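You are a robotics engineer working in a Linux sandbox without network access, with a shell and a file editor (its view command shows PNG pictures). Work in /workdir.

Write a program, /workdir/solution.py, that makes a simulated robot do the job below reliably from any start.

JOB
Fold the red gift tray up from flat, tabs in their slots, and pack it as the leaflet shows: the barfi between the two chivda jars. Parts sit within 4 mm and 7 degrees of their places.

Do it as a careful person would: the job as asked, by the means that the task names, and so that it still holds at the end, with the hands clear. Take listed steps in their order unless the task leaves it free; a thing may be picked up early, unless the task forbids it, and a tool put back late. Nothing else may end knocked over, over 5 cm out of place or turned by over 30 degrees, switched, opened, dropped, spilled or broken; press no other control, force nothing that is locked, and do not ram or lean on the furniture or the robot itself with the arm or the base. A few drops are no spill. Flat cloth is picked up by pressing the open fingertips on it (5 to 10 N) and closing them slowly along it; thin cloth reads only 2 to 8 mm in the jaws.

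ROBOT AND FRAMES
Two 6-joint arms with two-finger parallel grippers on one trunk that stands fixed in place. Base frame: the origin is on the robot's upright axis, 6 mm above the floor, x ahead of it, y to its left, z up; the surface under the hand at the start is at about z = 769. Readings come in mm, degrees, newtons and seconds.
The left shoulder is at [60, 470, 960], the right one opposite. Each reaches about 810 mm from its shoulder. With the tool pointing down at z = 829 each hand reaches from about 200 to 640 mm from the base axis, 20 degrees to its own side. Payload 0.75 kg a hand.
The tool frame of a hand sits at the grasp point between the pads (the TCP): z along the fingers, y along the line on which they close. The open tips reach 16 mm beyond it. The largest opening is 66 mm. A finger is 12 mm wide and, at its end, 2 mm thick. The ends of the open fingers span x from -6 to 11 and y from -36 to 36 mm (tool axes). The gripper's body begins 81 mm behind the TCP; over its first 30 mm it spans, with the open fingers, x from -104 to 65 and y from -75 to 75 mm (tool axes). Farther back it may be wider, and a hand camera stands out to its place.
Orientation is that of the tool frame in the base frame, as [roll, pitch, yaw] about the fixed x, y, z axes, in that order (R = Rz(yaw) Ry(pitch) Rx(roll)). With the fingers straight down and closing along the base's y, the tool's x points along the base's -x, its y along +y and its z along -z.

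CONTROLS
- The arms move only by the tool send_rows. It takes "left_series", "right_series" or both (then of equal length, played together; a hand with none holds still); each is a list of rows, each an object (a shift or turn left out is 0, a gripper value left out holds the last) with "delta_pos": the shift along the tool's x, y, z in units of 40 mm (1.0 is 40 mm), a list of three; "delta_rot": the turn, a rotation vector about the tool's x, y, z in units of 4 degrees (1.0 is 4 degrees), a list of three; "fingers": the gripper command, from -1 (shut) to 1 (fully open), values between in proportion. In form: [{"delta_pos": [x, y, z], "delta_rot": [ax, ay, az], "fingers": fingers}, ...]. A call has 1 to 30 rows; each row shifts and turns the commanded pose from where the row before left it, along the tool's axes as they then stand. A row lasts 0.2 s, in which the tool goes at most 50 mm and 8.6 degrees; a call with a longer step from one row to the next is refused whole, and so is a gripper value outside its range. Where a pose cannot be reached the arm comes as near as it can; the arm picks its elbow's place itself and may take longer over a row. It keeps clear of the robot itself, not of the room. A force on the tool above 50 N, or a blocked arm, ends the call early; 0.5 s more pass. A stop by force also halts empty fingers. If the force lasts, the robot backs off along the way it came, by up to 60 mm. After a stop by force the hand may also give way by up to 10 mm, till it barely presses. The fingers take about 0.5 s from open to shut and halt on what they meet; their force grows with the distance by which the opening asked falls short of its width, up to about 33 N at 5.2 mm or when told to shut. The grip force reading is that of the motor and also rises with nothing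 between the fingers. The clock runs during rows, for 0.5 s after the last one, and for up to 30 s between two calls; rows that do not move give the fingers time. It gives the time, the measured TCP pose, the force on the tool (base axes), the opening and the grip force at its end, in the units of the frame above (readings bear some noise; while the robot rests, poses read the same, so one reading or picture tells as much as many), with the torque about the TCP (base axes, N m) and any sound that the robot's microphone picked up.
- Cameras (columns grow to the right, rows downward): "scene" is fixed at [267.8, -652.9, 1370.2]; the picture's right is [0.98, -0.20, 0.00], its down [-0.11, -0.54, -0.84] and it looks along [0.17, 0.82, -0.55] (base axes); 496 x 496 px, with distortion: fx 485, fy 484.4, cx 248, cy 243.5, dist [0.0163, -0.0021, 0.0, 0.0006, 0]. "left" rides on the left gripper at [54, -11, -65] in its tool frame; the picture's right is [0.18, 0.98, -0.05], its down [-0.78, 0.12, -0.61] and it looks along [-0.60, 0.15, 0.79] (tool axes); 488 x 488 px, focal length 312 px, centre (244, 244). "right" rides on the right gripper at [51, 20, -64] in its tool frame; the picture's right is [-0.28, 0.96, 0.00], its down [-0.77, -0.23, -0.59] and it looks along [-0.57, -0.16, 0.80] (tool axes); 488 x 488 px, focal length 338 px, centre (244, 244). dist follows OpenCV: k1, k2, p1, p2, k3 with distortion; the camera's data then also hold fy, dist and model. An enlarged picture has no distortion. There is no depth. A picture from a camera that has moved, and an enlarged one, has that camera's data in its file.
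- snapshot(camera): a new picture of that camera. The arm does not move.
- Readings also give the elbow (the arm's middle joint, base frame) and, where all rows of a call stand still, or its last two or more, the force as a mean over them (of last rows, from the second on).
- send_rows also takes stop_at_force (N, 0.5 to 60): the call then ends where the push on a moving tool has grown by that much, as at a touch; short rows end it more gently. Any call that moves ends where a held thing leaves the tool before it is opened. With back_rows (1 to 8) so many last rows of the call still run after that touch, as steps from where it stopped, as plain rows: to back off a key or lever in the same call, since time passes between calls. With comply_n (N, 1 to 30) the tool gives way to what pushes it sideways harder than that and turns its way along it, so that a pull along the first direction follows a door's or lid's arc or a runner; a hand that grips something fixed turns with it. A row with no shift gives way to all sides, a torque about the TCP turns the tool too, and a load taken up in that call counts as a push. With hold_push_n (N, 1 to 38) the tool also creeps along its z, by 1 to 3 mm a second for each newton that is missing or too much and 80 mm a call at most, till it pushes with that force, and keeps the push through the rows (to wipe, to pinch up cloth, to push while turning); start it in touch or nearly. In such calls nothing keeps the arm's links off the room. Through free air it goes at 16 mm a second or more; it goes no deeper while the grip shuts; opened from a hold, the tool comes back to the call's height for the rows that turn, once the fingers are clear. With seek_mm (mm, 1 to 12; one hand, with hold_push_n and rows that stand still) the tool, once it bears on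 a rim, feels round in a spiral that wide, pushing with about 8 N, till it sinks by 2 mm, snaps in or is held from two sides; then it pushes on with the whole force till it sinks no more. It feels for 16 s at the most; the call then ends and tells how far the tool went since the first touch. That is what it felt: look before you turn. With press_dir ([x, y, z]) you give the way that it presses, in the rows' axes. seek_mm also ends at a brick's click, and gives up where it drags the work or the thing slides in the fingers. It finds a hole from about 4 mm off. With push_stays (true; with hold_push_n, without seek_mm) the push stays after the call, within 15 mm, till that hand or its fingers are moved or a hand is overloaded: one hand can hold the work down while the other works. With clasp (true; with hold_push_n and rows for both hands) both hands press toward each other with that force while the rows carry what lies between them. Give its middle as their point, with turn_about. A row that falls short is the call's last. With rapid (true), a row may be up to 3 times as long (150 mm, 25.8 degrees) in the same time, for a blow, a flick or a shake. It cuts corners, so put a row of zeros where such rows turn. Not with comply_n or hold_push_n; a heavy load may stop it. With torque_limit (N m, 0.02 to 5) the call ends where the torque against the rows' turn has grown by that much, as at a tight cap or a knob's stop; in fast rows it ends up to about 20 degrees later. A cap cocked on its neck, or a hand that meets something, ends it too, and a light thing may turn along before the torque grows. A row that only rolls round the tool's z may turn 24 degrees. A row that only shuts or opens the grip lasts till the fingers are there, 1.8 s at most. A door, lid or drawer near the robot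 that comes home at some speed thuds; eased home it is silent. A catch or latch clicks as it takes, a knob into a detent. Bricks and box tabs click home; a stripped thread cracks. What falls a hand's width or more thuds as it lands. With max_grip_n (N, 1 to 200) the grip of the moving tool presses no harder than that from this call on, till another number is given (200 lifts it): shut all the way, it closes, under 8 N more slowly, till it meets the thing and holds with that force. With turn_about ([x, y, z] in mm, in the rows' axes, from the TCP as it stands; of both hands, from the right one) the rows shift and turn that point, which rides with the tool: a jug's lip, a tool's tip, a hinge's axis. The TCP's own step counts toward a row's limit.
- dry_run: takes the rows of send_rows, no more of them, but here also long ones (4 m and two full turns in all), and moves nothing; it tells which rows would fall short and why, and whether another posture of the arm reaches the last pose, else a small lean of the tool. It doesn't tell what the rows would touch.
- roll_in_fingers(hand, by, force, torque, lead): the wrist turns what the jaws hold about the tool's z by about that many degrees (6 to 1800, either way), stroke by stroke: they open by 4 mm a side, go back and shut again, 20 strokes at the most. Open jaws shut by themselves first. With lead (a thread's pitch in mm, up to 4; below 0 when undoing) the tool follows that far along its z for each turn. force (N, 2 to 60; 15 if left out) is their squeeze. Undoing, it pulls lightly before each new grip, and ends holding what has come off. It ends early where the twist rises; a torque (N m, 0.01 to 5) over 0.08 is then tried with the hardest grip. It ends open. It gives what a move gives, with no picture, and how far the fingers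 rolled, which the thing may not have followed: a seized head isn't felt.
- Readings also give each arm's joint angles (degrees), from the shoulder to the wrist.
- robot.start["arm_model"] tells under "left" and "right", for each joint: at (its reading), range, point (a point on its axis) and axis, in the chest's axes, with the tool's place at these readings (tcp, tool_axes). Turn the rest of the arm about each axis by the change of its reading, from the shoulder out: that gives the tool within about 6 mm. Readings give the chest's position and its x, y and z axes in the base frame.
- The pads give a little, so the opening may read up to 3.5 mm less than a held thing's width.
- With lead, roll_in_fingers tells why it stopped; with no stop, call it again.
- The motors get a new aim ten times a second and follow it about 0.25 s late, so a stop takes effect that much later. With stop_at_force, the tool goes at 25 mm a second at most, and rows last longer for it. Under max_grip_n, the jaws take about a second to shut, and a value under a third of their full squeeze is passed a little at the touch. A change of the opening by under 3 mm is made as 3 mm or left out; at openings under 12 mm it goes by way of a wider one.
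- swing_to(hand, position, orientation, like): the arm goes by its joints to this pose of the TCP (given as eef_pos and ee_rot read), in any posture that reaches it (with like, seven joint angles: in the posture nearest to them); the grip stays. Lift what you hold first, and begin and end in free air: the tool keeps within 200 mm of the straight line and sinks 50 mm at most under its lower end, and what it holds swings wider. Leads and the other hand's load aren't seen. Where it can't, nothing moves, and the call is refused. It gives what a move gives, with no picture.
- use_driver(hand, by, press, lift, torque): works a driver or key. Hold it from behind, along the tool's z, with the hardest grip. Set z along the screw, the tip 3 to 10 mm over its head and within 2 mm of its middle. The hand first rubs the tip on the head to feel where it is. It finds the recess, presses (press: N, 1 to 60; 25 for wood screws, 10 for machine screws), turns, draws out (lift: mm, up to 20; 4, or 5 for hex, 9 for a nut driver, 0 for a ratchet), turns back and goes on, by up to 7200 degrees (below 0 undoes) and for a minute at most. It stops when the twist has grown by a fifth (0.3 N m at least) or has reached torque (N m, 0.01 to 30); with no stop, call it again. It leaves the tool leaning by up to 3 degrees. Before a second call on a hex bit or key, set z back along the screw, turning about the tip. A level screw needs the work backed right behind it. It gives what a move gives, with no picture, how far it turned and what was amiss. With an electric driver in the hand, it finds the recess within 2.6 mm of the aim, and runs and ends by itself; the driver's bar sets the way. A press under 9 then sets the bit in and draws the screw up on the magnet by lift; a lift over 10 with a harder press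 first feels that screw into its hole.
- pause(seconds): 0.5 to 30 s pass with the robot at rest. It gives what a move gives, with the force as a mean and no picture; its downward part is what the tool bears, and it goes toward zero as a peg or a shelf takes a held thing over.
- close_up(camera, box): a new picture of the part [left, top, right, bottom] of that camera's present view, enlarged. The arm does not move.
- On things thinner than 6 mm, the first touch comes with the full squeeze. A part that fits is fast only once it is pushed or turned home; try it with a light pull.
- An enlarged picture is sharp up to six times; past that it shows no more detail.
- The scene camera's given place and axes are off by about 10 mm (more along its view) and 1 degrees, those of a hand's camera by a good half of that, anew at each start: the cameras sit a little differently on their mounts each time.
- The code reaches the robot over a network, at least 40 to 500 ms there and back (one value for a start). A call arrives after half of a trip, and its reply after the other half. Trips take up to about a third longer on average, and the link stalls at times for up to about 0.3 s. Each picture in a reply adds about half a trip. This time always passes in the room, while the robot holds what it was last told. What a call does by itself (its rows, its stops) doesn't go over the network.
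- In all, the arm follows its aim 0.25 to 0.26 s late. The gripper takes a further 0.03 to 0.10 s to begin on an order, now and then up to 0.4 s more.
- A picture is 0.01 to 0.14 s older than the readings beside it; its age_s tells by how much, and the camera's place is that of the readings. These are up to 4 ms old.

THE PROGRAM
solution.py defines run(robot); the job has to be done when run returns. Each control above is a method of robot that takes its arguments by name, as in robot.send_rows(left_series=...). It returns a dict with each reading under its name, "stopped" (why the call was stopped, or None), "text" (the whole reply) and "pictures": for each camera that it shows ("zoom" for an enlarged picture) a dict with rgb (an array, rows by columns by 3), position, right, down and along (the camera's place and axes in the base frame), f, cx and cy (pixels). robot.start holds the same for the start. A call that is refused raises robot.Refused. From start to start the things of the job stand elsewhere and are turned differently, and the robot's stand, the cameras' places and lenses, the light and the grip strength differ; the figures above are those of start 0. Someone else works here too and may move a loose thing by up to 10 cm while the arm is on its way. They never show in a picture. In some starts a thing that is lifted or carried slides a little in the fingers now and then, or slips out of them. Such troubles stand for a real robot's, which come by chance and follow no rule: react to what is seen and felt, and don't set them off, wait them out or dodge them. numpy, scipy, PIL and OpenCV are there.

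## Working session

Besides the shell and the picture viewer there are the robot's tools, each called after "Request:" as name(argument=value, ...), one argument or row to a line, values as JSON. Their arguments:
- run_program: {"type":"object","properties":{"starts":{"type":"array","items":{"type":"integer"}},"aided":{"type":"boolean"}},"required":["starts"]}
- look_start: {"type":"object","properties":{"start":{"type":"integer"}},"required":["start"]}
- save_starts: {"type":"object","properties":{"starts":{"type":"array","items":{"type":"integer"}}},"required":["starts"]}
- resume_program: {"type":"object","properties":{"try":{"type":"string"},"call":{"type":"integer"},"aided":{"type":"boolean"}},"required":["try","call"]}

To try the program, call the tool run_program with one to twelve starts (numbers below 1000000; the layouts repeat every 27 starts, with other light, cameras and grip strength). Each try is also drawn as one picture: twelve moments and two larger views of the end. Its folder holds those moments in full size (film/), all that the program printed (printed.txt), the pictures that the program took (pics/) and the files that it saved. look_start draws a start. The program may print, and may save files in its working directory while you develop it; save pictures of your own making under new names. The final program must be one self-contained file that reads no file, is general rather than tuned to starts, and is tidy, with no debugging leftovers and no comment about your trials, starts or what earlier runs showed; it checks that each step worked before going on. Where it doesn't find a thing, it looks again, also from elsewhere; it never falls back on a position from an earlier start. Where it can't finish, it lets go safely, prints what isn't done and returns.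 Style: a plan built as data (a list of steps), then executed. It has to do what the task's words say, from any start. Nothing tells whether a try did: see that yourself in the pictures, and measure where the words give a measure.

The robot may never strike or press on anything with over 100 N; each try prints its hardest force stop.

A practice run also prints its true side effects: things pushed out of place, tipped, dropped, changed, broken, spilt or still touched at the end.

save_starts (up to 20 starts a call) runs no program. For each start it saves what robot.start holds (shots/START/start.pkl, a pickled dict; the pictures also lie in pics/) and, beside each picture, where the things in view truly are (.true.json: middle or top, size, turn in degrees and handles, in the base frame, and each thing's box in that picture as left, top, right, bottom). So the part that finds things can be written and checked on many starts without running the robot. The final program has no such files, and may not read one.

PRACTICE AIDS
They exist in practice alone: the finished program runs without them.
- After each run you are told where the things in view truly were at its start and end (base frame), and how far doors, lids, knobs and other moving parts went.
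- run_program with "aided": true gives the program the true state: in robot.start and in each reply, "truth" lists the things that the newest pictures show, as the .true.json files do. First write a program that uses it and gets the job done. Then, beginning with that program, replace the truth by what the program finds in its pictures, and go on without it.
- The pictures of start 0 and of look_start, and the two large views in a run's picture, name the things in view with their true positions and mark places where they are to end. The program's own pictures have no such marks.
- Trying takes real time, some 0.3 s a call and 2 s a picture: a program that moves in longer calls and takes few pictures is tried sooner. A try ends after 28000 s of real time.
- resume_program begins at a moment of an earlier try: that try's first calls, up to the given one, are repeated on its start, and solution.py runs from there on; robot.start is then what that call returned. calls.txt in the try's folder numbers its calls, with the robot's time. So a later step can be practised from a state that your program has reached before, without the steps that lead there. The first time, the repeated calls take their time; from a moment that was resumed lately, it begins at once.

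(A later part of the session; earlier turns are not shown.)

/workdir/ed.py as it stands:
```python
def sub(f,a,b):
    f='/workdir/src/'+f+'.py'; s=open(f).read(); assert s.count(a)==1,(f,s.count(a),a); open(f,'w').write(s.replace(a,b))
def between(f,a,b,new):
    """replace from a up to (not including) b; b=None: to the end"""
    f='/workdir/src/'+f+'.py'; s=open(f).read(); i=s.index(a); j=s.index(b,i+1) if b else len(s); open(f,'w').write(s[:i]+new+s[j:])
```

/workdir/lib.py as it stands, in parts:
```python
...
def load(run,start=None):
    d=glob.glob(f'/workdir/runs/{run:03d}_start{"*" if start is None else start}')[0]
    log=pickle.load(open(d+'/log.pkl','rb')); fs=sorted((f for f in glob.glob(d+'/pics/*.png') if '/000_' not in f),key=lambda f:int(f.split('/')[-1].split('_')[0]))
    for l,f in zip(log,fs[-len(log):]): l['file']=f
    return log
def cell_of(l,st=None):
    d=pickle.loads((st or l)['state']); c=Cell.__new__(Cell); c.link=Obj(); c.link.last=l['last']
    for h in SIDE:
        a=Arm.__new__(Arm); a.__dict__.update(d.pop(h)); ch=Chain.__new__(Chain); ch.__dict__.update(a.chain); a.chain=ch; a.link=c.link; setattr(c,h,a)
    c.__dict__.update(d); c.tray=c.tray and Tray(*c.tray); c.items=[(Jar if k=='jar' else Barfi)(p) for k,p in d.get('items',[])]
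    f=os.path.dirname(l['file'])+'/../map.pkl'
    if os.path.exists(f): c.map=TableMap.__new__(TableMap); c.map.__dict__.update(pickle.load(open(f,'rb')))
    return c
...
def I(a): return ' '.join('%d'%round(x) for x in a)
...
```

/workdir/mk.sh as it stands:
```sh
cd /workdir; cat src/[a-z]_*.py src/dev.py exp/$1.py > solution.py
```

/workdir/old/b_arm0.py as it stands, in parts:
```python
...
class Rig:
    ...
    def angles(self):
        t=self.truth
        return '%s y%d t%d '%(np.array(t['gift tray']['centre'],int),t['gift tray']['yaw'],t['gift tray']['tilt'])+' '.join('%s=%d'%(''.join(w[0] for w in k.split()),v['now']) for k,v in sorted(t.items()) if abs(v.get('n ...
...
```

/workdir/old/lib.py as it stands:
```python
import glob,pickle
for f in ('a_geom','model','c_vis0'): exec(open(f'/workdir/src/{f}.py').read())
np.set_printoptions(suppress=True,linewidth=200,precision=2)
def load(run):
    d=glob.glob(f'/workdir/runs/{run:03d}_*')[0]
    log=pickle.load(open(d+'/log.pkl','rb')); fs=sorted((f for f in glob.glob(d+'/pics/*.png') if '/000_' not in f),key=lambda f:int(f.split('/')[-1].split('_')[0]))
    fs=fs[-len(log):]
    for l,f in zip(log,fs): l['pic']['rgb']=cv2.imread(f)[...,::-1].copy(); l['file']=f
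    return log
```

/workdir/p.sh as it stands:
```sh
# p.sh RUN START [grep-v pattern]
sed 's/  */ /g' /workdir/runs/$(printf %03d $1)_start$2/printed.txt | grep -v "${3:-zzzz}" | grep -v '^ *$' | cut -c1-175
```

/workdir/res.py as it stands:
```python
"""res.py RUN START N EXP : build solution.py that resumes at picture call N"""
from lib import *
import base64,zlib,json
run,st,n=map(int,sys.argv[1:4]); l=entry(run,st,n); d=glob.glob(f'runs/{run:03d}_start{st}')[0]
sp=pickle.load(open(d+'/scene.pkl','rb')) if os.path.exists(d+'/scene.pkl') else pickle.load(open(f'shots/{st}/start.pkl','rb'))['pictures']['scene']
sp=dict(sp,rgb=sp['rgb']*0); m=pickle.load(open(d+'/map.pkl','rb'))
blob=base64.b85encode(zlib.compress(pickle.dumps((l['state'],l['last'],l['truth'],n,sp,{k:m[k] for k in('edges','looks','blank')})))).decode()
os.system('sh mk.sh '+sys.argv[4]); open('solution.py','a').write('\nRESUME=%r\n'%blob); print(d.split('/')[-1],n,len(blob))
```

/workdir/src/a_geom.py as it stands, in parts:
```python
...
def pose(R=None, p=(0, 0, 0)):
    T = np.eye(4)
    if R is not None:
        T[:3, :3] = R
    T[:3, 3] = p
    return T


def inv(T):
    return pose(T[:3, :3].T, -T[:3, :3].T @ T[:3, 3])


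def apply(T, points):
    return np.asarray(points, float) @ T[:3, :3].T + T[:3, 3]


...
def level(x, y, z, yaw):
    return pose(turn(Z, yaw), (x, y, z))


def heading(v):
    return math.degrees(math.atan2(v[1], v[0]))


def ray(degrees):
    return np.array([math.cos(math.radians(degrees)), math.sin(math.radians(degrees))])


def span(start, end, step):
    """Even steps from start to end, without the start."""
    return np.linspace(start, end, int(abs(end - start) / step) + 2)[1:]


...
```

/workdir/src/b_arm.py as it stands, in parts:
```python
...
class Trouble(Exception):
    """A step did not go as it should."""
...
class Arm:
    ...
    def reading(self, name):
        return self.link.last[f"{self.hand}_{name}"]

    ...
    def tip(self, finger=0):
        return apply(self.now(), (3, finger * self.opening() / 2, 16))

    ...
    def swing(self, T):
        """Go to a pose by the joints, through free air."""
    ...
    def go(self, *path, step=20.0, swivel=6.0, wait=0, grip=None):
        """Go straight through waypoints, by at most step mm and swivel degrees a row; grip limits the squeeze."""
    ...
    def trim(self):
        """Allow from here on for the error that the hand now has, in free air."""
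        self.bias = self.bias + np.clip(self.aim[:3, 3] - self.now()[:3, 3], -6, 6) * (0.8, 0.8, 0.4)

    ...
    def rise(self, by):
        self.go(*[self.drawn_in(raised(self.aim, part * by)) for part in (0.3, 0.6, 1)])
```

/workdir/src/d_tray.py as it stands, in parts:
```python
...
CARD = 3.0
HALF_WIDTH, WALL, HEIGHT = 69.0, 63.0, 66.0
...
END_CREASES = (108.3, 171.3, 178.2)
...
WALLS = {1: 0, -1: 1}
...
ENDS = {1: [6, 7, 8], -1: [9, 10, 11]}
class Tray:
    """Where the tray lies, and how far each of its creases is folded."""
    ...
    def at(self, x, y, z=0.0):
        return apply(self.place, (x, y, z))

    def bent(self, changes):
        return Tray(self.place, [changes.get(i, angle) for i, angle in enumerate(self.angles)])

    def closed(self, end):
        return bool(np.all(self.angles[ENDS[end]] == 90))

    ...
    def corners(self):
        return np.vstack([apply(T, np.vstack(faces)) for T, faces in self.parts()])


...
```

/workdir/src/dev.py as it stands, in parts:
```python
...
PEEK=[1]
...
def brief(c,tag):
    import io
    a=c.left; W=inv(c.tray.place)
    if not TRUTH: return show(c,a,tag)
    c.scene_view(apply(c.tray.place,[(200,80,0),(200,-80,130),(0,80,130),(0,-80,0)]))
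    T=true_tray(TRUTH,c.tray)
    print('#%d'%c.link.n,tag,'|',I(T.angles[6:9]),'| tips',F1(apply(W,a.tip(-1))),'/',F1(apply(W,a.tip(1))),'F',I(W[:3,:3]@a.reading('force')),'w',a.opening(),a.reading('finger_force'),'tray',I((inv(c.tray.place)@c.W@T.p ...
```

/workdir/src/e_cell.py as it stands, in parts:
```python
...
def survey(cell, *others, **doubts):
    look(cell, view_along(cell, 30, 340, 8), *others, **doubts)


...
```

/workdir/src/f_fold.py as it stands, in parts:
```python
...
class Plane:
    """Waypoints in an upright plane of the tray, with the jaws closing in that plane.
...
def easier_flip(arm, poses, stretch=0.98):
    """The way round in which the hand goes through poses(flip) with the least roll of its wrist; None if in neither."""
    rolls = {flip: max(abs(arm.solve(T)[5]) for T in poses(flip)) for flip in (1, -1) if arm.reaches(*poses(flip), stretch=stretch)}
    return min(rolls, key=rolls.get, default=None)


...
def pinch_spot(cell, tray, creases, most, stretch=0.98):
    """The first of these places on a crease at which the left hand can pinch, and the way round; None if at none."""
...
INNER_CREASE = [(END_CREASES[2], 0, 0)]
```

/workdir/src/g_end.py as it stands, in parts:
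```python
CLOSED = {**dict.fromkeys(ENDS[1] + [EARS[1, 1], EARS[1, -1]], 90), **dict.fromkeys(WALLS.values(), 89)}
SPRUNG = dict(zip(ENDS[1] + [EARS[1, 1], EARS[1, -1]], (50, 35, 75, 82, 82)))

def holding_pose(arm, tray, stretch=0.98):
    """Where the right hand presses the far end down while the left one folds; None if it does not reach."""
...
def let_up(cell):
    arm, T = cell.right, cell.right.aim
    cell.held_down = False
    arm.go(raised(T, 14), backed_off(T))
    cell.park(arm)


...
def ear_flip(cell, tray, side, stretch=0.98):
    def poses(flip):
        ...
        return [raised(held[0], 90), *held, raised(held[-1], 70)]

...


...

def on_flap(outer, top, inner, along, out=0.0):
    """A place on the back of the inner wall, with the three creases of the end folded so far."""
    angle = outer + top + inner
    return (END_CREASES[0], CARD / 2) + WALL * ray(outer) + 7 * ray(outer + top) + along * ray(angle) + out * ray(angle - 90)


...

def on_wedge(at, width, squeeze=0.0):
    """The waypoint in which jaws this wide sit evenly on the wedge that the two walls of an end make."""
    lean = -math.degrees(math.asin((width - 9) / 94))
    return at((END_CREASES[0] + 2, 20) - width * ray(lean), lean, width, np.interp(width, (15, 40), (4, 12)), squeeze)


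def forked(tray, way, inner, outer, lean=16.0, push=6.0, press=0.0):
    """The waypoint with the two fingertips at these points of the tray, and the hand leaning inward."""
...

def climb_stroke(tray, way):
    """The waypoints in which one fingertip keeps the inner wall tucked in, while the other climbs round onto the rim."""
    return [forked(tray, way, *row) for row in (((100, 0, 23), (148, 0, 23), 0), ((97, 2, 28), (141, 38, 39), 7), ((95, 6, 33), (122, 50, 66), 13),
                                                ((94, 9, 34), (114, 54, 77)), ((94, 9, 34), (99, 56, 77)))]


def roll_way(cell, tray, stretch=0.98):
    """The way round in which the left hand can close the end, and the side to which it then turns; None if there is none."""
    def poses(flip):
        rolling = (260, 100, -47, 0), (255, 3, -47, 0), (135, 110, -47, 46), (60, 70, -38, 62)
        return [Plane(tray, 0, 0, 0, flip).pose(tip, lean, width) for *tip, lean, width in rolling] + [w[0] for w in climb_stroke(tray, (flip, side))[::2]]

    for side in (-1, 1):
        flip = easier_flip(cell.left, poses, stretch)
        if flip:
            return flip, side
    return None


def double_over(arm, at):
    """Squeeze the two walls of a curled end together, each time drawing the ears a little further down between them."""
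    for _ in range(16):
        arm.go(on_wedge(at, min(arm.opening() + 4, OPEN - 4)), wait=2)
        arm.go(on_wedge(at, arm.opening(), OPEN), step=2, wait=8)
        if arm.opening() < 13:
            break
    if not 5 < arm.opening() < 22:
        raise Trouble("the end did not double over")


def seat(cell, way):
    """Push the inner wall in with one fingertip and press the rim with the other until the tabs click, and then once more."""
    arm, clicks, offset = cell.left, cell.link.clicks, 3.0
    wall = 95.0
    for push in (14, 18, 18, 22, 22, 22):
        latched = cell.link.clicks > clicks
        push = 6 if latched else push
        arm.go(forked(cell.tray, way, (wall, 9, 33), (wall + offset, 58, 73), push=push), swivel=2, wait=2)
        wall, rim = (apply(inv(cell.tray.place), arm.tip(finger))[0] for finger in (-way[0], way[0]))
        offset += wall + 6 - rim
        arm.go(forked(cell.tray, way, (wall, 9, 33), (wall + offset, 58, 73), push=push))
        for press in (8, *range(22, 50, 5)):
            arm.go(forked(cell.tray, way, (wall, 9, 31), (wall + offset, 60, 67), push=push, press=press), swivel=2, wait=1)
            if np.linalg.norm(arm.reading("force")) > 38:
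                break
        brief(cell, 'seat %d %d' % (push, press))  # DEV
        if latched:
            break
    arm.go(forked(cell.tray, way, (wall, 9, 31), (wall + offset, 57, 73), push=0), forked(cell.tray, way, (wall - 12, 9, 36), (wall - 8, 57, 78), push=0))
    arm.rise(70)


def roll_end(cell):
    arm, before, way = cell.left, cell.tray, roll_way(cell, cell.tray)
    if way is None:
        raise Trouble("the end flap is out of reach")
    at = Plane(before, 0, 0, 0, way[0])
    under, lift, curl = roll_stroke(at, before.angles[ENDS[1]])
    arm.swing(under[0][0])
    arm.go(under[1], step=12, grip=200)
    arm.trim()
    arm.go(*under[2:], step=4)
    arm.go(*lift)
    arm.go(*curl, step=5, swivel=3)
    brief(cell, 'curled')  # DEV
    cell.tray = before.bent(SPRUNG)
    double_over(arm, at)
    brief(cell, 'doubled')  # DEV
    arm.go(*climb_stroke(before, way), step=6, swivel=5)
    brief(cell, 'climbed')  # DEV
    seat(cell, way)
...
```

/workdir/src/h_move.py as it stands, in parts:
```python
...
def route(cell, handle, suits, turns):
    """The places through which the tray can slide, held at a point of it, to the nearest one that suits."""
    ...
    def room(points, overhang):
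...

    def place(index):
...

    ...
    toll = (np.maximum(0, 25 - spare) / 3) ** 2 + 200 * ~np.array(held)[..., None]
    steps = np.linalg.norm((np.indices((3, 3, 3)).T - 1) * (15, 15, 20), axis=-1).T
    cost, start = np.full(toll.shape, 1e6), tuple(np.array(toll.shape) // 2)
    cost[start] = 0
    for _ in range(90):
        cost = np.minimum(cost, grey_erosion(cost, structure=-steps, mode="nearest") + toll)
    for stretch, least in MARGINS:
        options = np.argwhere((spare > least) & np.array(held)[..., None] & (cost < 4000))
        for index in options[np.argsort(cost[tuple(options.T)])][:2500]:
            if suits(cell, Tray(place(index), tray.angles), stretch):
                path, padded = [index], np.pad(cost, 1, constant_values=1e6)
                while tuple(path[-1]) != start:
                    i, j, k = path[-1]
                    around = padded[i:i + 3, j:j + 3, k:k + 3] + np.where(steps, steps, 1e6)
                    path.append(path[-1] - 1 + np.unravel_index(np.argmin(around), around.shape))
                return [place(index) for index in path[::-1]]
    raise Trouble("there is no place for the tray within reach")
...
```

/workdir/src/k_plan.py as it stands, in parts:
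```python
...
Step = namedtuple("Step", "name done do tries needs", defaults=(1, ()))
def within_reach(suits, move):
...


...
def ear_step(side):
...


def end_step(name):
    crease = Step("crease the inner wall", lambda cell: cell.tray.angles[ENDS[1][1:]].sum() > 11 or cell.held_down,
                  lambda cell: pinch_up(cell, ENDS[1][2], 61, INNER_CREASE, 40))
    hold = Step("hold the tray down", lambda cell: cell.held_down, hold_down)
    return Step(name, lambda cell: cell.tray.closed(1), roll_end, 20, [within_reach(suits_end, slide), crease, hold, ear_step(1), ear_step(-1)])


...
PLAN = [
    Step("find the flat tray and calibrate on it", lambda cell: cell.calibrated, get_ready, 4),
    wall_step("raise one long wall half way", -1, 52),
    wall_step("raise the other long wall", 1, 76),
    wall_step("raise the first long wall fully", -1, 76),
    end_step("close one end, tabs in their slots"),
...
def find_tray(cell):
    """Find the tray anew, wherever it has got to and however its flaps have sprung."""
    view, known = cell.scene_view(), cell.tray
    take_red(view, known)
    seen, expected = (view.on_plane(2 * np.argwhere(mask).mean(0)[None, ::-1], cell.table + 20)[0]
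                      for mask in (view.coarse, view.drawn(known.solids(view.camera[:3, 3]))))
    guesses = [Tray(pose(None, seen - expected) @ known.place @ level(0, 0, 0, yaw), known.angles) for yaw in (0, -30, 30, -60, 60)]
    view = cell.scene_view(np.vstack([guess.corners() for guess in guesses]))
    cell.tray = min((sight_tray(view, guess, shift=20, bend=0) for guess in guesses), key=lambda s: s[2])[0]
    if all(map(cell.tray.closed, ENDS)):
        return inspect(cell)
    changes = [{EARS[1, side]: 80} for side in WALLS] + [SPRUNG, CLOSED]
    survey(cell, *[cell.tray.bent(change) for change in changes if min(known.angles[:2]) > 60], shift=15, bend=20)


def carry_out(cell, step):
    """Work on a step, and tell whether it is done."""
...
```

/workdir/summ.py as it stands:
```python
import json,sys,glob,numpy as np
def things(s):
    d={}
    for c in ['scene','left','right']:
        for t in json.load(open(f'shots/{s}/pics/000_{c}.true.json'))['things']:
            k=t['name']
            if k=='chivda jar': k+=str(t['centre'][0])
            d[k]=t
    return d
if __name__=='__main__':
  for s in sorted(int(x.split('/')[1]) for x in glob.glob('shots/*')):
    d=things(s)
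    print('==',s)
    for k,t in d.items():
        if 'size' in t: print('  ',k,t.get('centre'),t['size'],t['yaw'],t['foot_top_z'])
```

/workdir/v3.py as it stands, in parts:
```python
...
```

View /workdir/pics/m1.png

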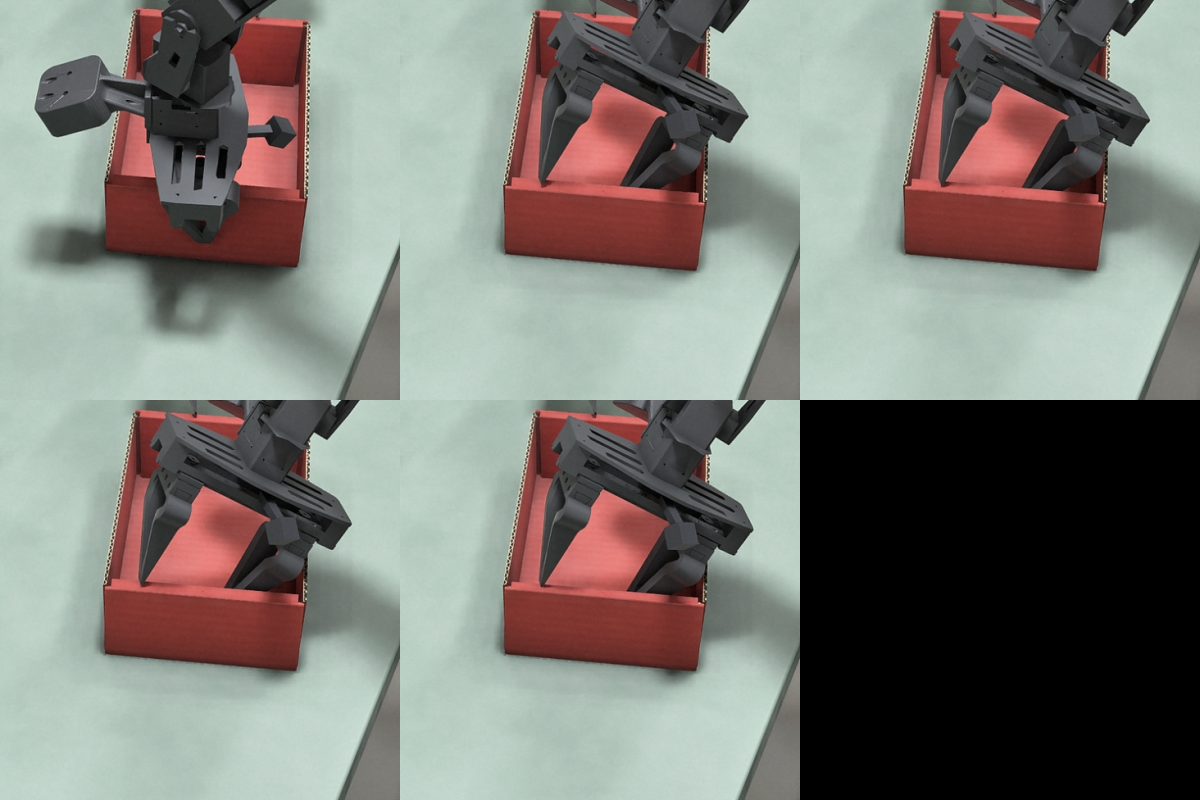

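```bash
cd /workdir && sed -i 's/^ns=sys.argv\[3:\] or .*/os.system("rm -f pics\/m1.png"); ns=[n if n[0]=="f" else str(min(L,key=lambda k:abs(k-int(n)))) for n in sys.argv[3:]]/' v3.py && python3 v3.py 82 27 198 204 217
```

```text
['198', '204', '217']
198 74 82 74 74 -3 -8 0 0 22 0 0 0 [451.  192.  769.5]
204 71 76 73 74 -3 -8 44 2 35 0 0 0 [461.  183.  769.5]
217 70 79 73 74 -3 -8 29 1 30 0 0 0 [455.  156.  769.5]
```

View /workdir/pics/m1.png

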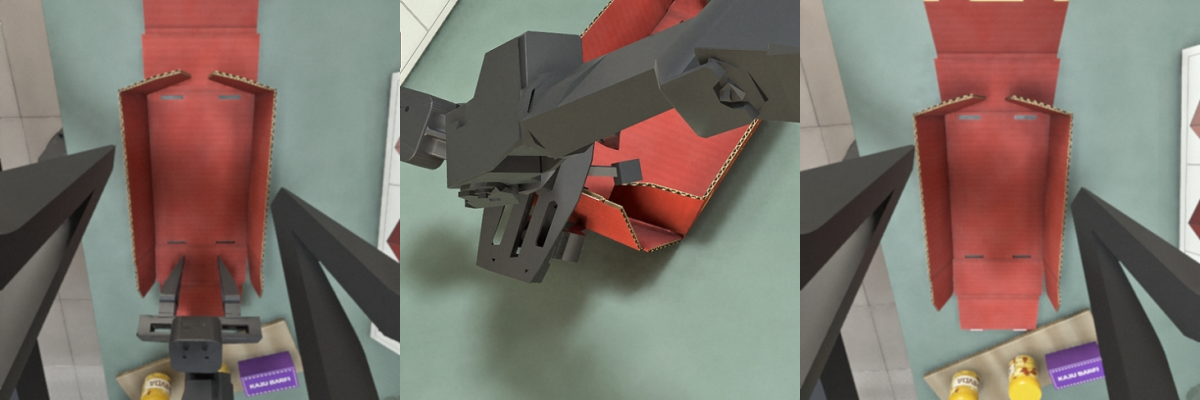

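```bash
cd /workdir && sh p.sh 82 33 'Trouble\| at #\|glance\|let_go\| seat ' | sed -n '/#2[6-9][0-9] t/,/#540/p' | cut -c1-165 | grep -v '^>' | head -22; python3 v3.py 82 33 302 304 314 395 452 493
```

```text
#264 t504 look at 406 227 103 | 88 89 -4 -9 90 90 -1 0 20 90 90 90 | ex 99 1 99 1 || err 0.1 -1.7 0.0 0.2 | 88 89 -4 -8 90 90 0 0 21 90 94 86
#279 t534 look at 403 222 105 | 90 90 77 -9 90 90 -1 0 20 90 90 90 | ex 98 2 92 2 || err 0.2 -2.1 0.0 0.7 | 90 89 74 -8 90 90 0 0 21 90 95 85
#289 t557 look at 403 221 104 | 91 90 77 78 90 90 0 0 20 90 90 90 | ex 98 1 91 2 || err 0.0 -1.4 0.0 0.2 | 90 90 74 74 90 90 0 0 21 90 95 85
#295 curled | 90 13 99 | tips 63.3 -1.9 56.5 / 113.0 -2.2 23.2 F 4 3 4 w 59.8 0.3 tray -1 1 0
#302 doubled | 90 58 122 | tips 97.7 2.7 18.0 / 106.3 2.6 17.3 F 2 5 4 w 8.6 33.0 tray -3 1 0
#304 climbed | 90 59 121 | tips 97.8 -9.8 33.8 / 104.2 -56.8 76.8 F -10 -3 -5 w 64.0 0.3 tray 3 4 1
#370 t672 look at 403 221 104 | 91 90 82 82 90 90 50 35 75 90 90 90 | ex 46 69 38 86 41 57 || err -117.7 -12.9 0.0 -15.8 | 88 88 86 86 90 90 51 32 80 90 94 85
#375 t679 look at 332 318 120 | 89 88 82 82 90 90 51 35 76 90 90 90 | ex 99 2 99 2 99 2 99 2 56 13 || err 1.0 -0.6 0.0 0.3 | 88 88 86 86 90 90 51 32 80 90 94 85
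#385 t701 look at 356 284 91 | 90 89 82 82 90 90 50 35 77 90 90 90 | ex 99 2 || err 0.9 -0.6 0.0 -0.1 | 89 88 87 86 90 90 50 32 79 90 94 85
#396 curled | 77 26 94 | tips 63.2 0.1 54.0 / 110.9 0.1 22.4 F 1 1 8 w 57.2 4.9 tray -4 2 0
#439 t798 look at 350 267 91 | 90 89 80 82 90 90 49 34 61 90 90 90 | ex 98 2 98 2 98 2 98 2 64 13 || err 0.9 -1.2 0.0 0.5 | 89 88 87 86 90 90 51 13 79 90 94 85
#450 curled | 71 18 100 | tips 63.8 -1.2 59.9 / 111.3 -1.7 28.1 F 3 2 18 w 57.2 2.7 tray -10 2 0
 STOPPED stopped in row 8 (left hand): the held thing left the tool; the commanded pose is now the measured one
#481 t871 look at 349 234 90 | 90 91 80 82 90 90 50 34 66 90 90 90 | ex 98 2 98 2 98 2 98 2 54 13 || err 0.8 -1.3 -0.0 -0.2 | 90 91 87 88 90 90 51 19 80 90 94 86
#495 curled | 68 18 100 | tips 62.7 -1.0 61.3 / 111.2 -1.1 28.1 F 2 4 18 w 58.7 3.6 tray -11 2 0
#538 t971 look at 336 203 86 | 91 91 82 82 90 90 50 34 63 90 90 90 | ex 98 2 98 2 98 2 98 2 64 13 || err 0.8 -1.4 -0.0 0.4 | 90 91 87 88 90 90 51 15 79 90 95 84
#549 curled | 75 13 106 | tips 62.9 0.7 56.0 / 111.3 0.5 23.4 F 2 0 13 w 58.3 10.8 tray -5 1 0
#592 t1067 look at 331 187 86 | 91 91 80 83 90 90 49 34 60 90 90 90 | ex 98 2 98 2 98 2 98 2 52 14 || err 0.9 -1.0 -0.0 -0.2 | 90 91 87 88 90 90 51 12 79 90 94 85
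#603 curled | 69 17 101 | tips 63.4 -0.1 61.6 / 113.0 -0.7 27.7 F 5 4 20 w 60.1 2.6 tray -11 2 0
#646 t1167 look at 328 173 84 | 91 91 83 81 90 90 50 34 57 90 90 90 | ex 98 2 98 2 98 2 98 2 49 14 || err 1.4 -1.6 -0.0 0.4 | 90 91 88 88 90 90 51 10 79 90 94 85
#657 curled | 76 21 100 | tips 63.7 0.1 55.2 / 111.7 -0.1 23.7 F 1 0 9 w 57.4 2.3 tray -4 1 0
Not done: close the other end, tabs in their slots; bring the tray within reach; put the barfi in the middle; put a jar on one side; put a jar on the other side; hav
['302', '304', '314', '396', '450', '495']
302 88 88 90 90 90 90 90 58 122 90 94 86 [406.  207.  749.5]
304 88 88 90 90 90 90 90 59 121 90 95 85 [402.  212.  750.5]
314 88 88 90 90 90 90 90 59 120 90 95 85 [371.  221.  749.5]
396 89 88 89 88 90 90 77 26 94 90 95 85 [359.  270.  749.5]
450 89 89 91 91 90 90 71 18 100 90 95 85 [352.  247.  749.5]
495 90 91 89 89 90 90 68 18 100 90 94 86 [351.  213.  749.5]
```

View /workdir/pics/m1.png

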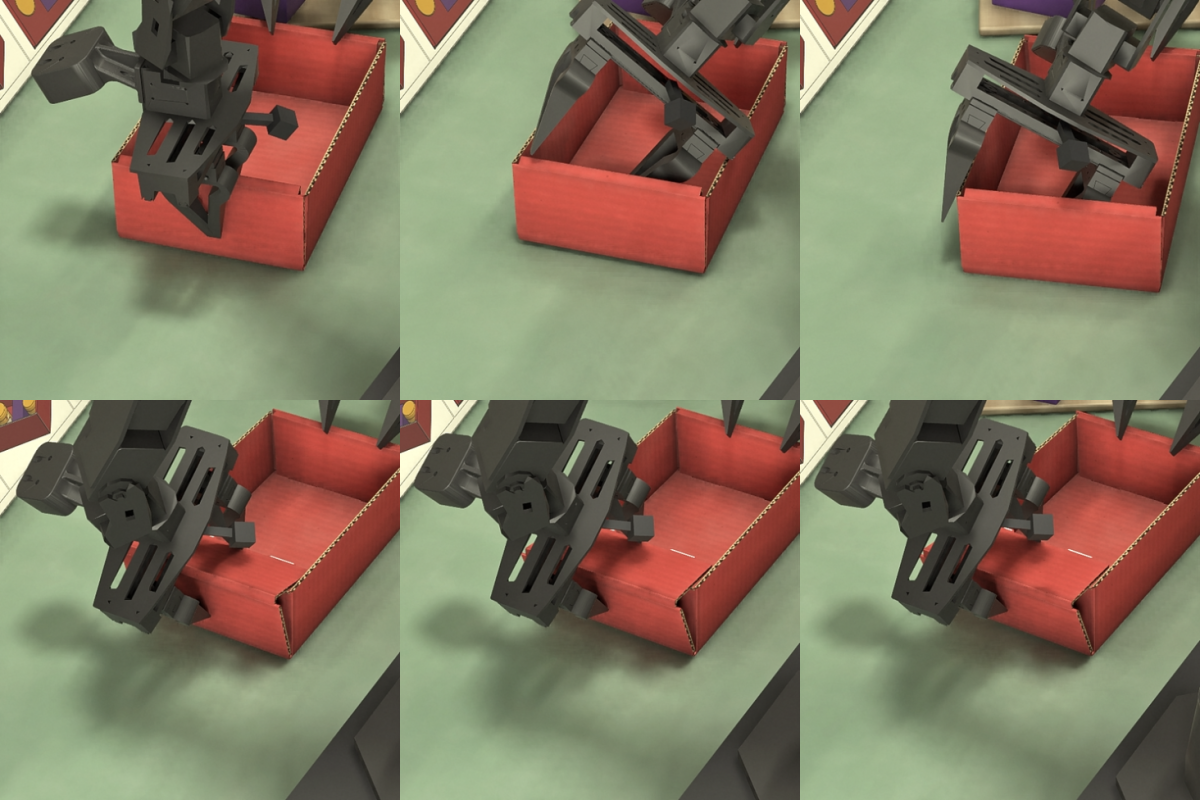

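```bash
cd /workdir && cat > t19.py <<'EOF'
"""feasible tray places for an end: t19.py run start n"""
from lib import *
r,s,n=map(int,sys.argv[1:4]); L=load(r,s); l=min(L,key=lambda l:abs(l['n']-n)); c=cell_of(l); st=0.972
print(I(c.tray.place[:3,3]),I([heading(c.tray.place[:3,0])]),I(c.tray.angles))
yaws=(60,75,90,105,120)
print('   ',*['yaw %-12d'%y for y in yaws],'(y 100..360)')
for x in range(300,521,20):
    row=[]
    for yaw in yaws:
        t=''
        for y in range(100,361,20):
            T=Tray(level(x,y,c.table,yaw),c.tray.angles)
            fh=apply(T.place, [(300, 60, 0), (300, -60, 0), (380, 60, 0), (380, -60, 0), (150, -135, 0), (70, -125, 0)])
            t+=('h' if holding_pose(c.right,T,st) is None else 'r' if not roll_way(c,T,st) else 'e' if not all(ear_flip(c,T,sd,st) for sd in WALLS) else 'p' if not pinch_spot(c,T,INNER_CREASE,40,st) else 'm' if c.map.room(fh,True).min()<-2.6 else 't' if c.map.room(T.corners(),True).min()<2 else '#')
        row.append(t+'  ')
    print(x,*row)
EOF
python3 t19.py 82 31 253
```

```text
419 280 786 -105 87 88 0 -7 90 90 0 0 0 90 90 90
    yaw 60           yaw 75           yaw 90           yaw 105          yaw 120          (y 100..360)
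300 hhhhhhhhhhhhhh   tttttttttttttt   eeeeeeeeeeeeeh   rrrrrrrrrrrhhh   rrrrrrrhhhhhhh  
320 hhhttttttttthh   ###t#ttttttttt   eeeeeeeeeeeeeh   rrrrrrrrrrhhhh   rrrrrrhhhhhhhh  
340 hhh##ttttttthh   #############h   ############hh   rrrrrrrrrhhhhh   rrrrrhhhhhhhhh  
360 #############h   #############h   ############hh   eeeeeeeeehhhhh   rrrrhhhhhhhhhh  
380 ############hh   #############h   ###########hhh   emmmmmmmhhhhhh   rrrhhhhhhhhhhh  
400 #hh#######rrhh   ############hh   ##########hhhh   mmmmmmmhhhhhhh   rhhhhhhhhhhhhh  
420 ehh##rrrrrrrhh   ############hh   ##########hhhh   ######hhhhhhhh   hhhhhhhhhhhhhh  
440 rhrrrrrrrrrhhh   ###########hhh   #########hhhhh   #####hhhhhhhhh   hhhhhhhhhhhhhh  
460 rrrrrrrrrrrhhh   e#########hhhh   ########hhhhhh   ###hhhhhhhhhhh   hhhhhhhhhhhhhh  
480 rrrrrrrrrrhhhh   eeee######hhhh   #######hhhhhhh   ##hhhhhhhhhhhh   hhhhhhhhhhhhhh  
500 rrrrrrrrrrhhhh   eeeeeeeerhhhhh   ######hhhhhhhh   hhhhhhhhhhhhhh   hhhhhhhhhhhhhh  
520 rrrrrrrrrhhhhh   eeerrrrrhhhhhh   eee##hhhhhhhhh   hhhhhhhhhhhhhh   hhhhhhhhhhhhhh  
```

```bash
cd /workdir && python3 - <<'EOF'
import sys; sys.path.insert(0,'/workdir')
from ed import *
sub('h_move',"][:2500]:","]:")
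EOF
cat > t20.py <<'EOF'
from lib import *
for s,n in ((28,241),(29,318),(30,280),(31,253)):
    l=min(load(82,s),key=lambda l:abs(l['n']-n)); c=cell_of(l); b=c.tray; t0=time.time()
    middle = apply(inv(b.place), b.corners())[:, 0].mean()
    side = min(WALLS, key=lambda side: np.linalg.norm(b.at(middle, side * HALF_WIDTH) - c.left.chain.shoulder))
    try: P=route(c,(middle, side * HALF_WIDTH, 55),suits_end,np.arange(-240, 241, 10)); print(s,len(P),I(P[-1][:2,3]),I([heading(P[-1][:3,0])]),'%.1fs'%(time.time()-t0))
    except Trouble as e: print(s,e,time.time()-t0)
EOF
python3 t20.py
```

```text
28 17 373 295 63 0.8s
29 18 431 138 108 0.8s
30 60 355 293 75 1.0s
31 18 451 135 105 0.9s
```

```bash
cd /workdir && cp -r src old/src_082 && cat > /tmp/e.py <<'EOF'
import sys; sys.path.insert(0,'/workdir')
from ed import *
sub('g_end',"SPRUNG = dict(","RAISED = dict(zip(ENDS[1], (45, 3, 22)))\nSPRUNG = dict(")
between('g_end','def on_flap','def on_wedge','''def on_flap(outer, top, inner, along):
    """A place on the inner wall, with the three creases of the end folded so far."""
    return (END_CREASES[0], CARD / 2) + WALL * ray(outer) + 7 * ray(outer + top) + along * ray(outer + top + inner)


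def behind(at, tip, width, lean=-47.0, **force):
    """The waypoint with the outer finger's tip at a place."""
    return at(tip - width * ray(lean), lean, width, **force)


def end_plane(cell):
    way = roll_way(cell, cell.tray)
    if way is None:
        raise Trouble("the end flap is out of reach")
    return Plane(cell.tray, 0, 0, 0, way[0]), way


def raise_flap(cell):
    """Take the end flap by its edge and stand it up against the ears. It springs back about half way."""
    def held(angles, along=43, width=0):
        return at(on_flap(*angles, along) - width / 2 * ray(sum(angles) - 90), sum(angles) - 90, width)

    arm, before, (at, _) = cell.left, cell.tray, end_plane(cell)
    outer, top, inner = np.maximum(before.angles[ENDS[1]], 0)
    taken, upright, rest = (outer, top, max(inner, 43 - outer - top)), (92, 5, 12), (50, 3, 20)
    lean = sum(taken) - 90
    outside, under = (np.maximum(on_flap(outer, top, inner - 24, along), CARD) for along in (77, 50))
    arm.swing(behind(at, outside + (0, 80), 46, lean)[0])
    arm.go(behind(at, outside + (0, 11), 46, lean), step=12, grip=200)
    arm.trim()
    arm.go(behind(at, outside, 46, lean), behind(at, under, 46, lean, press=2), held(taken, width=10), held(taken), step=4, wait=3)
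    brief(cell, 'taken')  # DEV
    arm.go(*[held(angles) for angles in (*np.linspace(taken, upright, 16), upright, upright)])
    brief(cell, 'upright')  # DEV
    arm.go(*[held(angles) for angles in np.linspace(upright, rest, 7)], held(rest, width=36), wait=2)
    arm.go(held(rest, 100, 36))
    cell.tray = before.bent(RAISED)
    survey(cell, before)


def curl(arm, at, outer):
    """Push the outer wall upright with one fingertip, while the other bends the inner wall over the ears."""
    tips = [(END_CREASES[0], CARD / 2) + 48 * ray(angle) + CARD / 2 * ray(angle - 90) for angle in (outer, *span(outer, 90, 6))]
    arm.swing(behind(at, (235, 110), 52)[0])
    arm.go(behind(at, (230, 54), 52), step=12, grip=200)
    arm.trim()
    arm.go(*[behind(at, tip, 52) for tip in (tips[0] + (25, 0), *tips)], behind(at, tips[-1], 52, press=6, toward=180), step=7, wait=1)
    brief(CELL[0], 'swept')  # DEV
    arm.go(behind(at, (110, 33), 62, -39, press=4, toward=180), behind(at, (110, 23), 58, -34, press=5, toward=235), step=5, swivel=3)


''')
sub('g_end','''    return at((END_CREASES[0] + 2, 20) - width * ray(lean), lean, width, np.interp(width, (15, 40), (4, 12)), squeeze)''',
'''    return behind(at, (110.3, 20), width, lean, press=np.interp(width, (15, 40), (4, 12)), squeeze=squeeze)''')
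between('g_end','def climb_stroke','def double_over','''def climb_stroke(tray, way):
    """The waypoints in which one fingertip keeps the inner wall tucked in, while the other climbs round onto the rim."""
    return [forked(tray, way, *row) for row in (((100, 0, 23), (148, 0, 23), 0), ((97, 2, 30), (141, 38, 41), 7), ((95, 4, 37), (122, 48, 70), 13),
                                                ((94, 4, 39), (114, 49, 82), 16, 9), ((94, 4, 39), (99, 48, 80), 16, 9))]


def roll_way(cell, tray, stretch=0.98):
    """The way round in which the left hand can close the end, and the side to which it then turns; None if there is none."""
    def poses(flip):
        rolling = (225, 115, -47, 46), (225, 36, -47, 46), (210, 30, -47, 0), (160, 100, -15, 0), (95, 112, 19, 0), (200, 150, -47, 52), (62, 70, -38, 62)
        return [Plane(tray, 0, 0, 0, flip).pose(tip, lean, width) for *tip, lean, width in rolling] + [w[0] for w in climb_stroke(tray, (flip, side))[::2]]

    for side in (-1, 1):
        flip = easier_flip(cell.left, poses, stretch)
        if flip:
            return flip, side
    return None


''')
between('g_end','def seat(',None,'''def seat(cell, way):
    """Push the inner wall in with one fingertip and press the rim with the other until the tabs click, and then once more."""
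    def tips():
        return [apply(inv(cell.tray.place), arm.tip(finger)) for finger in (-way[0], way[0])]

    def astride(push, press=0):
        return forked(cell.tray, way, (wall, 4, 37 if press else 39), (wall + ahead, 47, 67 if press else 74), push=push, press=press)

    arm, clicks, wall, ahead = cell.left, cell.link.clicks, 95.0, 3.0
    for push in (15, 19, 19, 22, 15):
        latched = cell.link.clicks > clicks
        push = 6 if latched else push
        arm.go(astride(push), swivel=2, wait=2)
        wall, ahead = tips()[0][0], ahead + 6 - (tips()[1] - tips()[0])[0]
        arm.go(astride(push), astride(push, 8), swivel=2, wait=1)
        for press in range(22, 53, 5):
            arm.go(astride(push, press), wait=1)
            if tips()[1][2] < HEIGHT - 8:
                raise Trouble("the finger has missed the rim")
            if np.linalg.norm(arm.reading("force")) > 38:
                break
        brief(cell, 'seat %d %d' % (push, press))  # DEV
        if latched:
            break
    arm.go(astride(0), forked(cell.tray, way, (wall - 12, 4, 44), (wall - 8, 47, 80), push=0))
    arm.rise(70)


def roll_end(cell):
    arm, before, (at, way) = cell.left, cell.tray, end_plane(cell)
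    curl(arm, at, min(before.angles[ENDS[1][0]], 55))
    brief(cell, 'curled')  # DEV
    cell.tray = before.bent(SPRUNG)
    double_over(arm, at)
    brief(cell, 'doubled')  # DEV
    cell.right.go((cell.right.aim, 50, before.place[:3, :3] @ (-4, 0, -30)))
    arm.go(*climb_stroke(before, way), step=6, swivel=5)
    brief(cell, 'climbed')  # DEV
    seat(cell, way)
    let_up(cell)
    survey(cell, before.bent(CLOSED), before)
''')
sub('k_plan','''    return Step(name, lambda cell: cell.tray.closed(1), roll_end, 20, [within_reach(suits_end, slide), crease, hold, ear_step(1), ear_step(-1)])''',
'''    stand = Step("stand the end flap up", lambda cell: cell.tray.angles[ENDS[1][0]] > 33 or cell.tray.angles[ENDS[1]].sum() > 100, raise_flap)
    return Step(name, lambda cell: cell.tray.closed(1), roll_end, 24, [within_reach(suits_end, slide), crease, hold, ear_step(1), ear_step(-1), stand])''')
sub('k_plan',"+ [SPRUNG, CLOSED]","+ [RAISED, SPRUNG, CLOSED]")
EOF
python3 /tmp/e.py; cat > exp/e12.py <<'EOF'
def trial(c):
    VERB[0]=0; PEEK[0]=0; WATCH[:]=['double_over']
    print(carry_out(c,PLAN[4]._replace(tries=3)))
EOF
grep -c STOPPED runs/082_start27/printed.txt; grep -n 'STOPPED\|#289' runs/082_start33/printed.txt | cut -c1-80; python3 res.py 82 27 198 e12
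```

```text
0
25:  STOPPED stopped in row 2 (left hand): the force on the tool passed its limi
68:#289 t557 look at 403 221 104 | 91 90 77 78 90 90 0 0 20 90 90 90 | ex 98 1 9
99:  STOPPED stopped in row 8 (left hand): the held thing left the tool; the com
082_start27 198 59633
```

Request:
resume_program(
  try="082_start27",
  call=198,
  aided=true,
)

```text
start 27: the program ran to its end; ended at 505 s after 75 calls; force stops 0; side effects: none; picture: runs/083_start27/film.png
truly, at the start (base frame, mm): gift tray middle [483.0, 211.0, 771.0], turned -60.0 degrees; barfi pack middle [573.0, -141.0, 796.0], turned 17.0 degrees; chivda jar middle [385.0, -188.0, 805.0], turned 149.0 degrees; chivda jar middle [486.0, -158.0, 805.0], turned -61.0 degrees; gift tray front wall middle [396.0, 161.0, 771.0], turned to 0.0 degrees (shut 90.0, open 0.0); gift tray left front ear middle [329.0, 280.0, 771.0], turned to 0.0 degrees (shut 90.0, open 0.0); snack board middle [477.0, -167.0, 774.0], turned -65.0 degrees; gift tray right front ear middle [465.0, 44.0, 771.0], turned to 0.0 degrees (shut 90.0, open 0.0); gift tray left outer wall middle [413.0, 332.0, 771.0], turned to 0.0 degrees (shut 90.0, open 0.0); gift tray left wall top middle [396.0, 363.0, 771.0], turned to 0.0 degrees (shut 90.0, open 0.0); gift tray left inner wall middle [379.0, 392.0, 771.0], turned to 0.0 degrees (shut 90.0, open 0.0); gift tray right outer wall middle [553.0, 90.0, 771.0], turned to 0.0 degrees (shut 90.0, open 0.0)
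truly, at the end (base frame, mm): gift tray middle [451.0, 185.0, 771.0], turned -90.0 degrees; barfi pack middle [573.0, -141.0, 796.0], turned 17.0 degrees; chivda jar middle [385.0, -188.0, 805.0], turned 149.0 degrees; chivda jar middle [486.0, -158.0, 805.0], turned -61.0 degrees; gift tray left wall top middle [450.0, 290.0, 833.0], turned to 93.7 degrees (shut 90.0, open 0.0); gift tray left inner wall middle [450.0, 287.0, 802.0], turned to 85.6 degrees (shut 90.0, open 0.0); gift tray left outer wall middle [450.0, 294.0, 802.0], turned to 89.6 degrees (shut 90.0, open 0.0); gift tray left front ear middle [411.0, 290.0, 802.0], turned to 89.6 degrees (shut 90.0, open 0.0); gift tray front wall middle [381.0, 185.0, 802.0], turned to 87.2 degrees (shut 90.0, open 0.0); gift tray back wall middle [522.0, 186.0, 802.0], turned to 87.4 degrees (shut 90.0, open 0.0); gift tray right front ear middle [379.0, 49.0, 801.0], turned to -4.4 degrees (shut 90.0, open 0.0); gift tray right back ear middle [527.0, 50.0, 801.0], turned to -8.2 degrees (shut 90.0, open 0.0); gift tray right outer wall middle [452.0, 45.0, 771.0], turned to -0.0 degrees (shut 90.0, open 0.0); gift tray right wall top middle [453.0, 10.0, 771.0], turned to 0.4 degrees (shut 90.0, open 0.0); gift tray right inner wall middle [453.0, -24.0, 771.0], turned to 0.1 degrees (shut 90.0, open 0.0); snack board middle [477.0, -167.0, 774.0], turned -65.0 degrees
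truly, parts that move: gift tray front wall turns from 90 (shut) to 0 (open) degrees: 0 at the start, 0 to 142.8 on the way, 87.2 at the end; gift tray left front ear turns from 90 (shut) to 0 (open) degrees: 0 at the start, -16.8 to 126.8 on the way, 89.6 at the end; gift tray right front ear turns from 90 (shut) to 0 (open) degrees: 0 at the start, -16.8 to 0.1 on the way, -4.4 at the end; gift tray left outer wall turns from 90 (shut) to 0 (open) degrees: 0 at the start, -0.1 to 99.4 on the way, 89.6 at the end; gift tray left wall top turns from 90 (shut) to 0 (open) degrees: 0 at the start, -0.4 to 95.1 on the way, 93.7 at the end; gift tray left inner wall turns from 90 (shut) to 0 (open) degrees: 0 at the start, 0 to 123 on the way, 85.6 at the end; gift tray right outer wall turns from 90 (shut) to 0 (open) degrees: 0 at the start, -0.1 to 0.7 on the way, -0 at the end; gift tray left back ear turns from 90 (shut) to 0 (open) degrees: 0 at the start, -25 to 133.7 on the way, 89.6 at the end
```

```bash
cd /workdir && sh p.sh 83 27
```

```text
> stand the end flap up
#202 taken | 2 5 34 | tips 206.9 -0.3 33.2 / 208.3 -0.3 31.8 F 1 -8 -6 w 2.0 30.7 tray 0 1 0
#204 upright | 89 1 19 | tips 94.3 -0.7 110.8 / 96.2 -0.7 111.4 F 9 10 0 w 2.0 31.0 tray 0 1 1
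#209 t398 look at 445 188 92 | 71 77 75 77 -5 -9 41 3 24 -2 0 2 | ex 96 1 71 4 || err -0.0 -0.4 0.0 -0.2 | 71 76 74 74 -3 -8 43 0 23 0 0 0
> close one end, tabs in their slots
#213 swept | 97 10 41 | tips 67.9 -2.5 93.4 / 102.8 -2.4 54.8 F 5 0 -4 w 52.1 0.5 tray 0 0 0
#215 curled | 99 10 68 | tips 54.7 -2.6 74.1 / 103.2 -3.2 38.7 F 12 12 27 w 60.1 7.6 tray 0 0 0
 #216 l double_over tips 54.3 -2.8 71.2 / 107.1 -4.0 33.6 err -3.8 -3.2 14.8 F 3 6 30 w 64.8 7.6
 #217 l double_over tips 58.9 -3.0 70.5 / 104.6 -4.0 35.9 err -2.3 -3.3 13.9 F 3 8 32 w 57.3 25.2
 #218 l double_over tips 56.1 -2.8 68.8 / 107.7 -3.9 33.5 err -2.8 -3.1 14.1 F 4 9 19 w 62.6 4.8
 #219 l double_over tips 59.6 -3.3 69.1 / 104.5 -4.6 37.4 err -2.5 -3.6 15.4 F 3 7 27 w 55.0 27.3
 #220 l double_over tips 56.6 -3.0 67.5 / 107.3 -4.4 34.8 err -3.2 -3.4 15.4 F 4 8 20 w 60.3 5.2
 #221 l double_over tips 59.2 -3.2 67.9 / 104.2 -4.6 38.0 err -3.2 -3.6 16.5 F 4 4 26 w 54.0 29.4
 #222 l double_over tips 56.5 -3.2 66.6 / 107.0 -4.5 34.9 err -3.6 -3.5 15.6 F 3 9 20 w 59.6 5.0
 #223 l double_over tips 59.3 -3.5 67.2 / 104.4 -4.8 37.5 err -3.2 -3.8 16.3 F 2 3 27 w 54.0 29.0
 #224 l double_over tips 56.6 -3.5 65.9 / 107.0 -4.9 34.5 err -3.6 -3.9 15.1 F 4 8 21 w 59.4 4.2
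 #225 l double_over tips 59.0 -3.6 66.3 / 104.6 -4.9 37.0 err -3.4 -3.9 15.8 F 3 6 23 w 54.2 29.8
 #226 l double_over tips 56.3 -3.7 65.3 / 106.9 -5.1 33.8 err -3.8 -4.1 14.4 F 3 8 18 w 59.6 5.1
 #227 l double_over tips 58.8 -3.7 65.7 / 104.7 -5.0 36.1 err -3.4 -4.0 14.9 F 3 3 25 w 54.7 29.5
 #228 l double_over tips 56.2 -3.7 64.6 / 107.0 -4.5 32.1 err -3.6 -3.8 12.8 F 2 6 18 w 60.3 5.1
 #229 l double_over tips 58.9 -3.9 65.1 / 105.3 -4.8 34.4 err -2.9 -4.0 13.3 F 1 0 24 w 55.7 29.4
 #230 l double_over tips 56.3 -3.7 63.6 / 107.6 -4.4 30.1 err -3.1 -3.7 10.7 F 0 1 16 w 61.2 5.1
 #231 l double_over tips 59.2 -3.7 63.9 / 105.7 -4.4 32.6 err -2.4 -3.8 11.3 F 1 0 22 w 56.1 28.9
 #232 l double_over tips 56.3 -3.6 62.6 / 107.9 -4.1 28.7 err -2.9 -3.6 9.3 F 3 4 16 w 61.7 4.8
 #233 l double_over tips 59.6 -3.3 62.7 / 106.3 -3.9 30.6 err -1.7 -3.4 9.3 F 1 -3 22 w 56.6 27.4
 #234 l double_over tips 56.8 -3.3 61.4 / 108.5 -3.8 27.2 err -2.3 -3.3 7.7 F 1 2 15 w 62.0 4.7
 #235 l double_over tips 60.3 -3.2 61.4 / 106.6 -3.6 29.4 err -1.2 -3.2 7.9 F -1 -2 20 w 56.3 26.5
 #236 l double_over tips 57.3 -2.8 59.8 / 108.8 -3.5 26.0 err -2.0 -2.9 6.4 F 1 2 13 w 61.6 4.2
 #237 l double_over tips 60.6 -2.6 59.3 / 107.1 -3.2 28.0 err -1.0 -2.7 6.5 F 2 1 20 w 56.0 27.1
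 #238 l double_over tips 57.5 -2.2 57.2 / 108.8 -3.0 24.4 err -2.0 -2.4 4.6 F 2 4 11 w 60.9 3.8
 #239 l double_over tips 63.4 -2.0 55.6 / 108.2 -2.8 26.3 err 0.8 -2.3 4.2 F 1 3 13 w 53.5 26.7
 #240 l double_over tips 63.8 1.4 44.1 / 113.6 1.0 15.7 err 2.7 1.1 -4.7 F 1 1 -2 w 57.4 0.4
 #241 l double_over tips 80.3 0.8 35.8 / 107.5 0.3 20.8 err 7.6 0.5 -6.2 F 2 -1 0 w 31.1 25.5
 #242 l double_over tips 74.8 2.6 24.9 / 108.9 2.4 15.5 err -1.8 2.3 -4.6 F 1 7 4 w 35.4 1.5
 #243 l double_over tips 92.3 2.2 19.2 / 107.5 2.1 15.2 err 6.1 1.9 -7.7 F 1 0 4 w 15.7 30.8
 #244 l double_over tips 88.7 2.8 18.8 / 108.3 2.7 16.7 err -2.1 2.7 -3.4 F 3 9 3 w 19.7 1.7
 #245 l double_over tips 98.5 2.2 17.4 / 107.2 2.2 16.6 err 2.0 2.1 -4.1 F 4 4 4 w 8.7 30.9
#246 doubled | 90 58 122 | tips 98.5 2.2 17.4 / 107.2 2.2 16.6 F 4 4 4 w 8.7 30.9 tray -2 -2 0
#249 climbed | 90 59 120 | tips 93.9 -3.1 40.5 / 99.9 -47.3 81.8 F -16 -7 -4 w 60.8 0.7 tray -2 -2 0
 HEARD click, click
#258 seat 15 47 | 90 93 88 | tips 92.1 1.8 33.4 / 99.7 -45.0 64.4 F -17 -7 39 w 56.7 11.3 tray -2 -2 0
#266 seat 6 42 | 90 95 85 | tips 91.5 1.3 33.6 / 99.5 -45.2 64.8 F -6 -2 38 w 56.6 12.7 tray -2 -2 0
#273 t505 look at 444 182 90 | 88 88 90 90 -6 -9 90 90 90 -2 0 3 | ex 92 3 98 2 92 4 || err 0.0 0.2 0.0 0.7 | 87 87 90 90 -4 -8 90 94 86 0 0 0
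True
```

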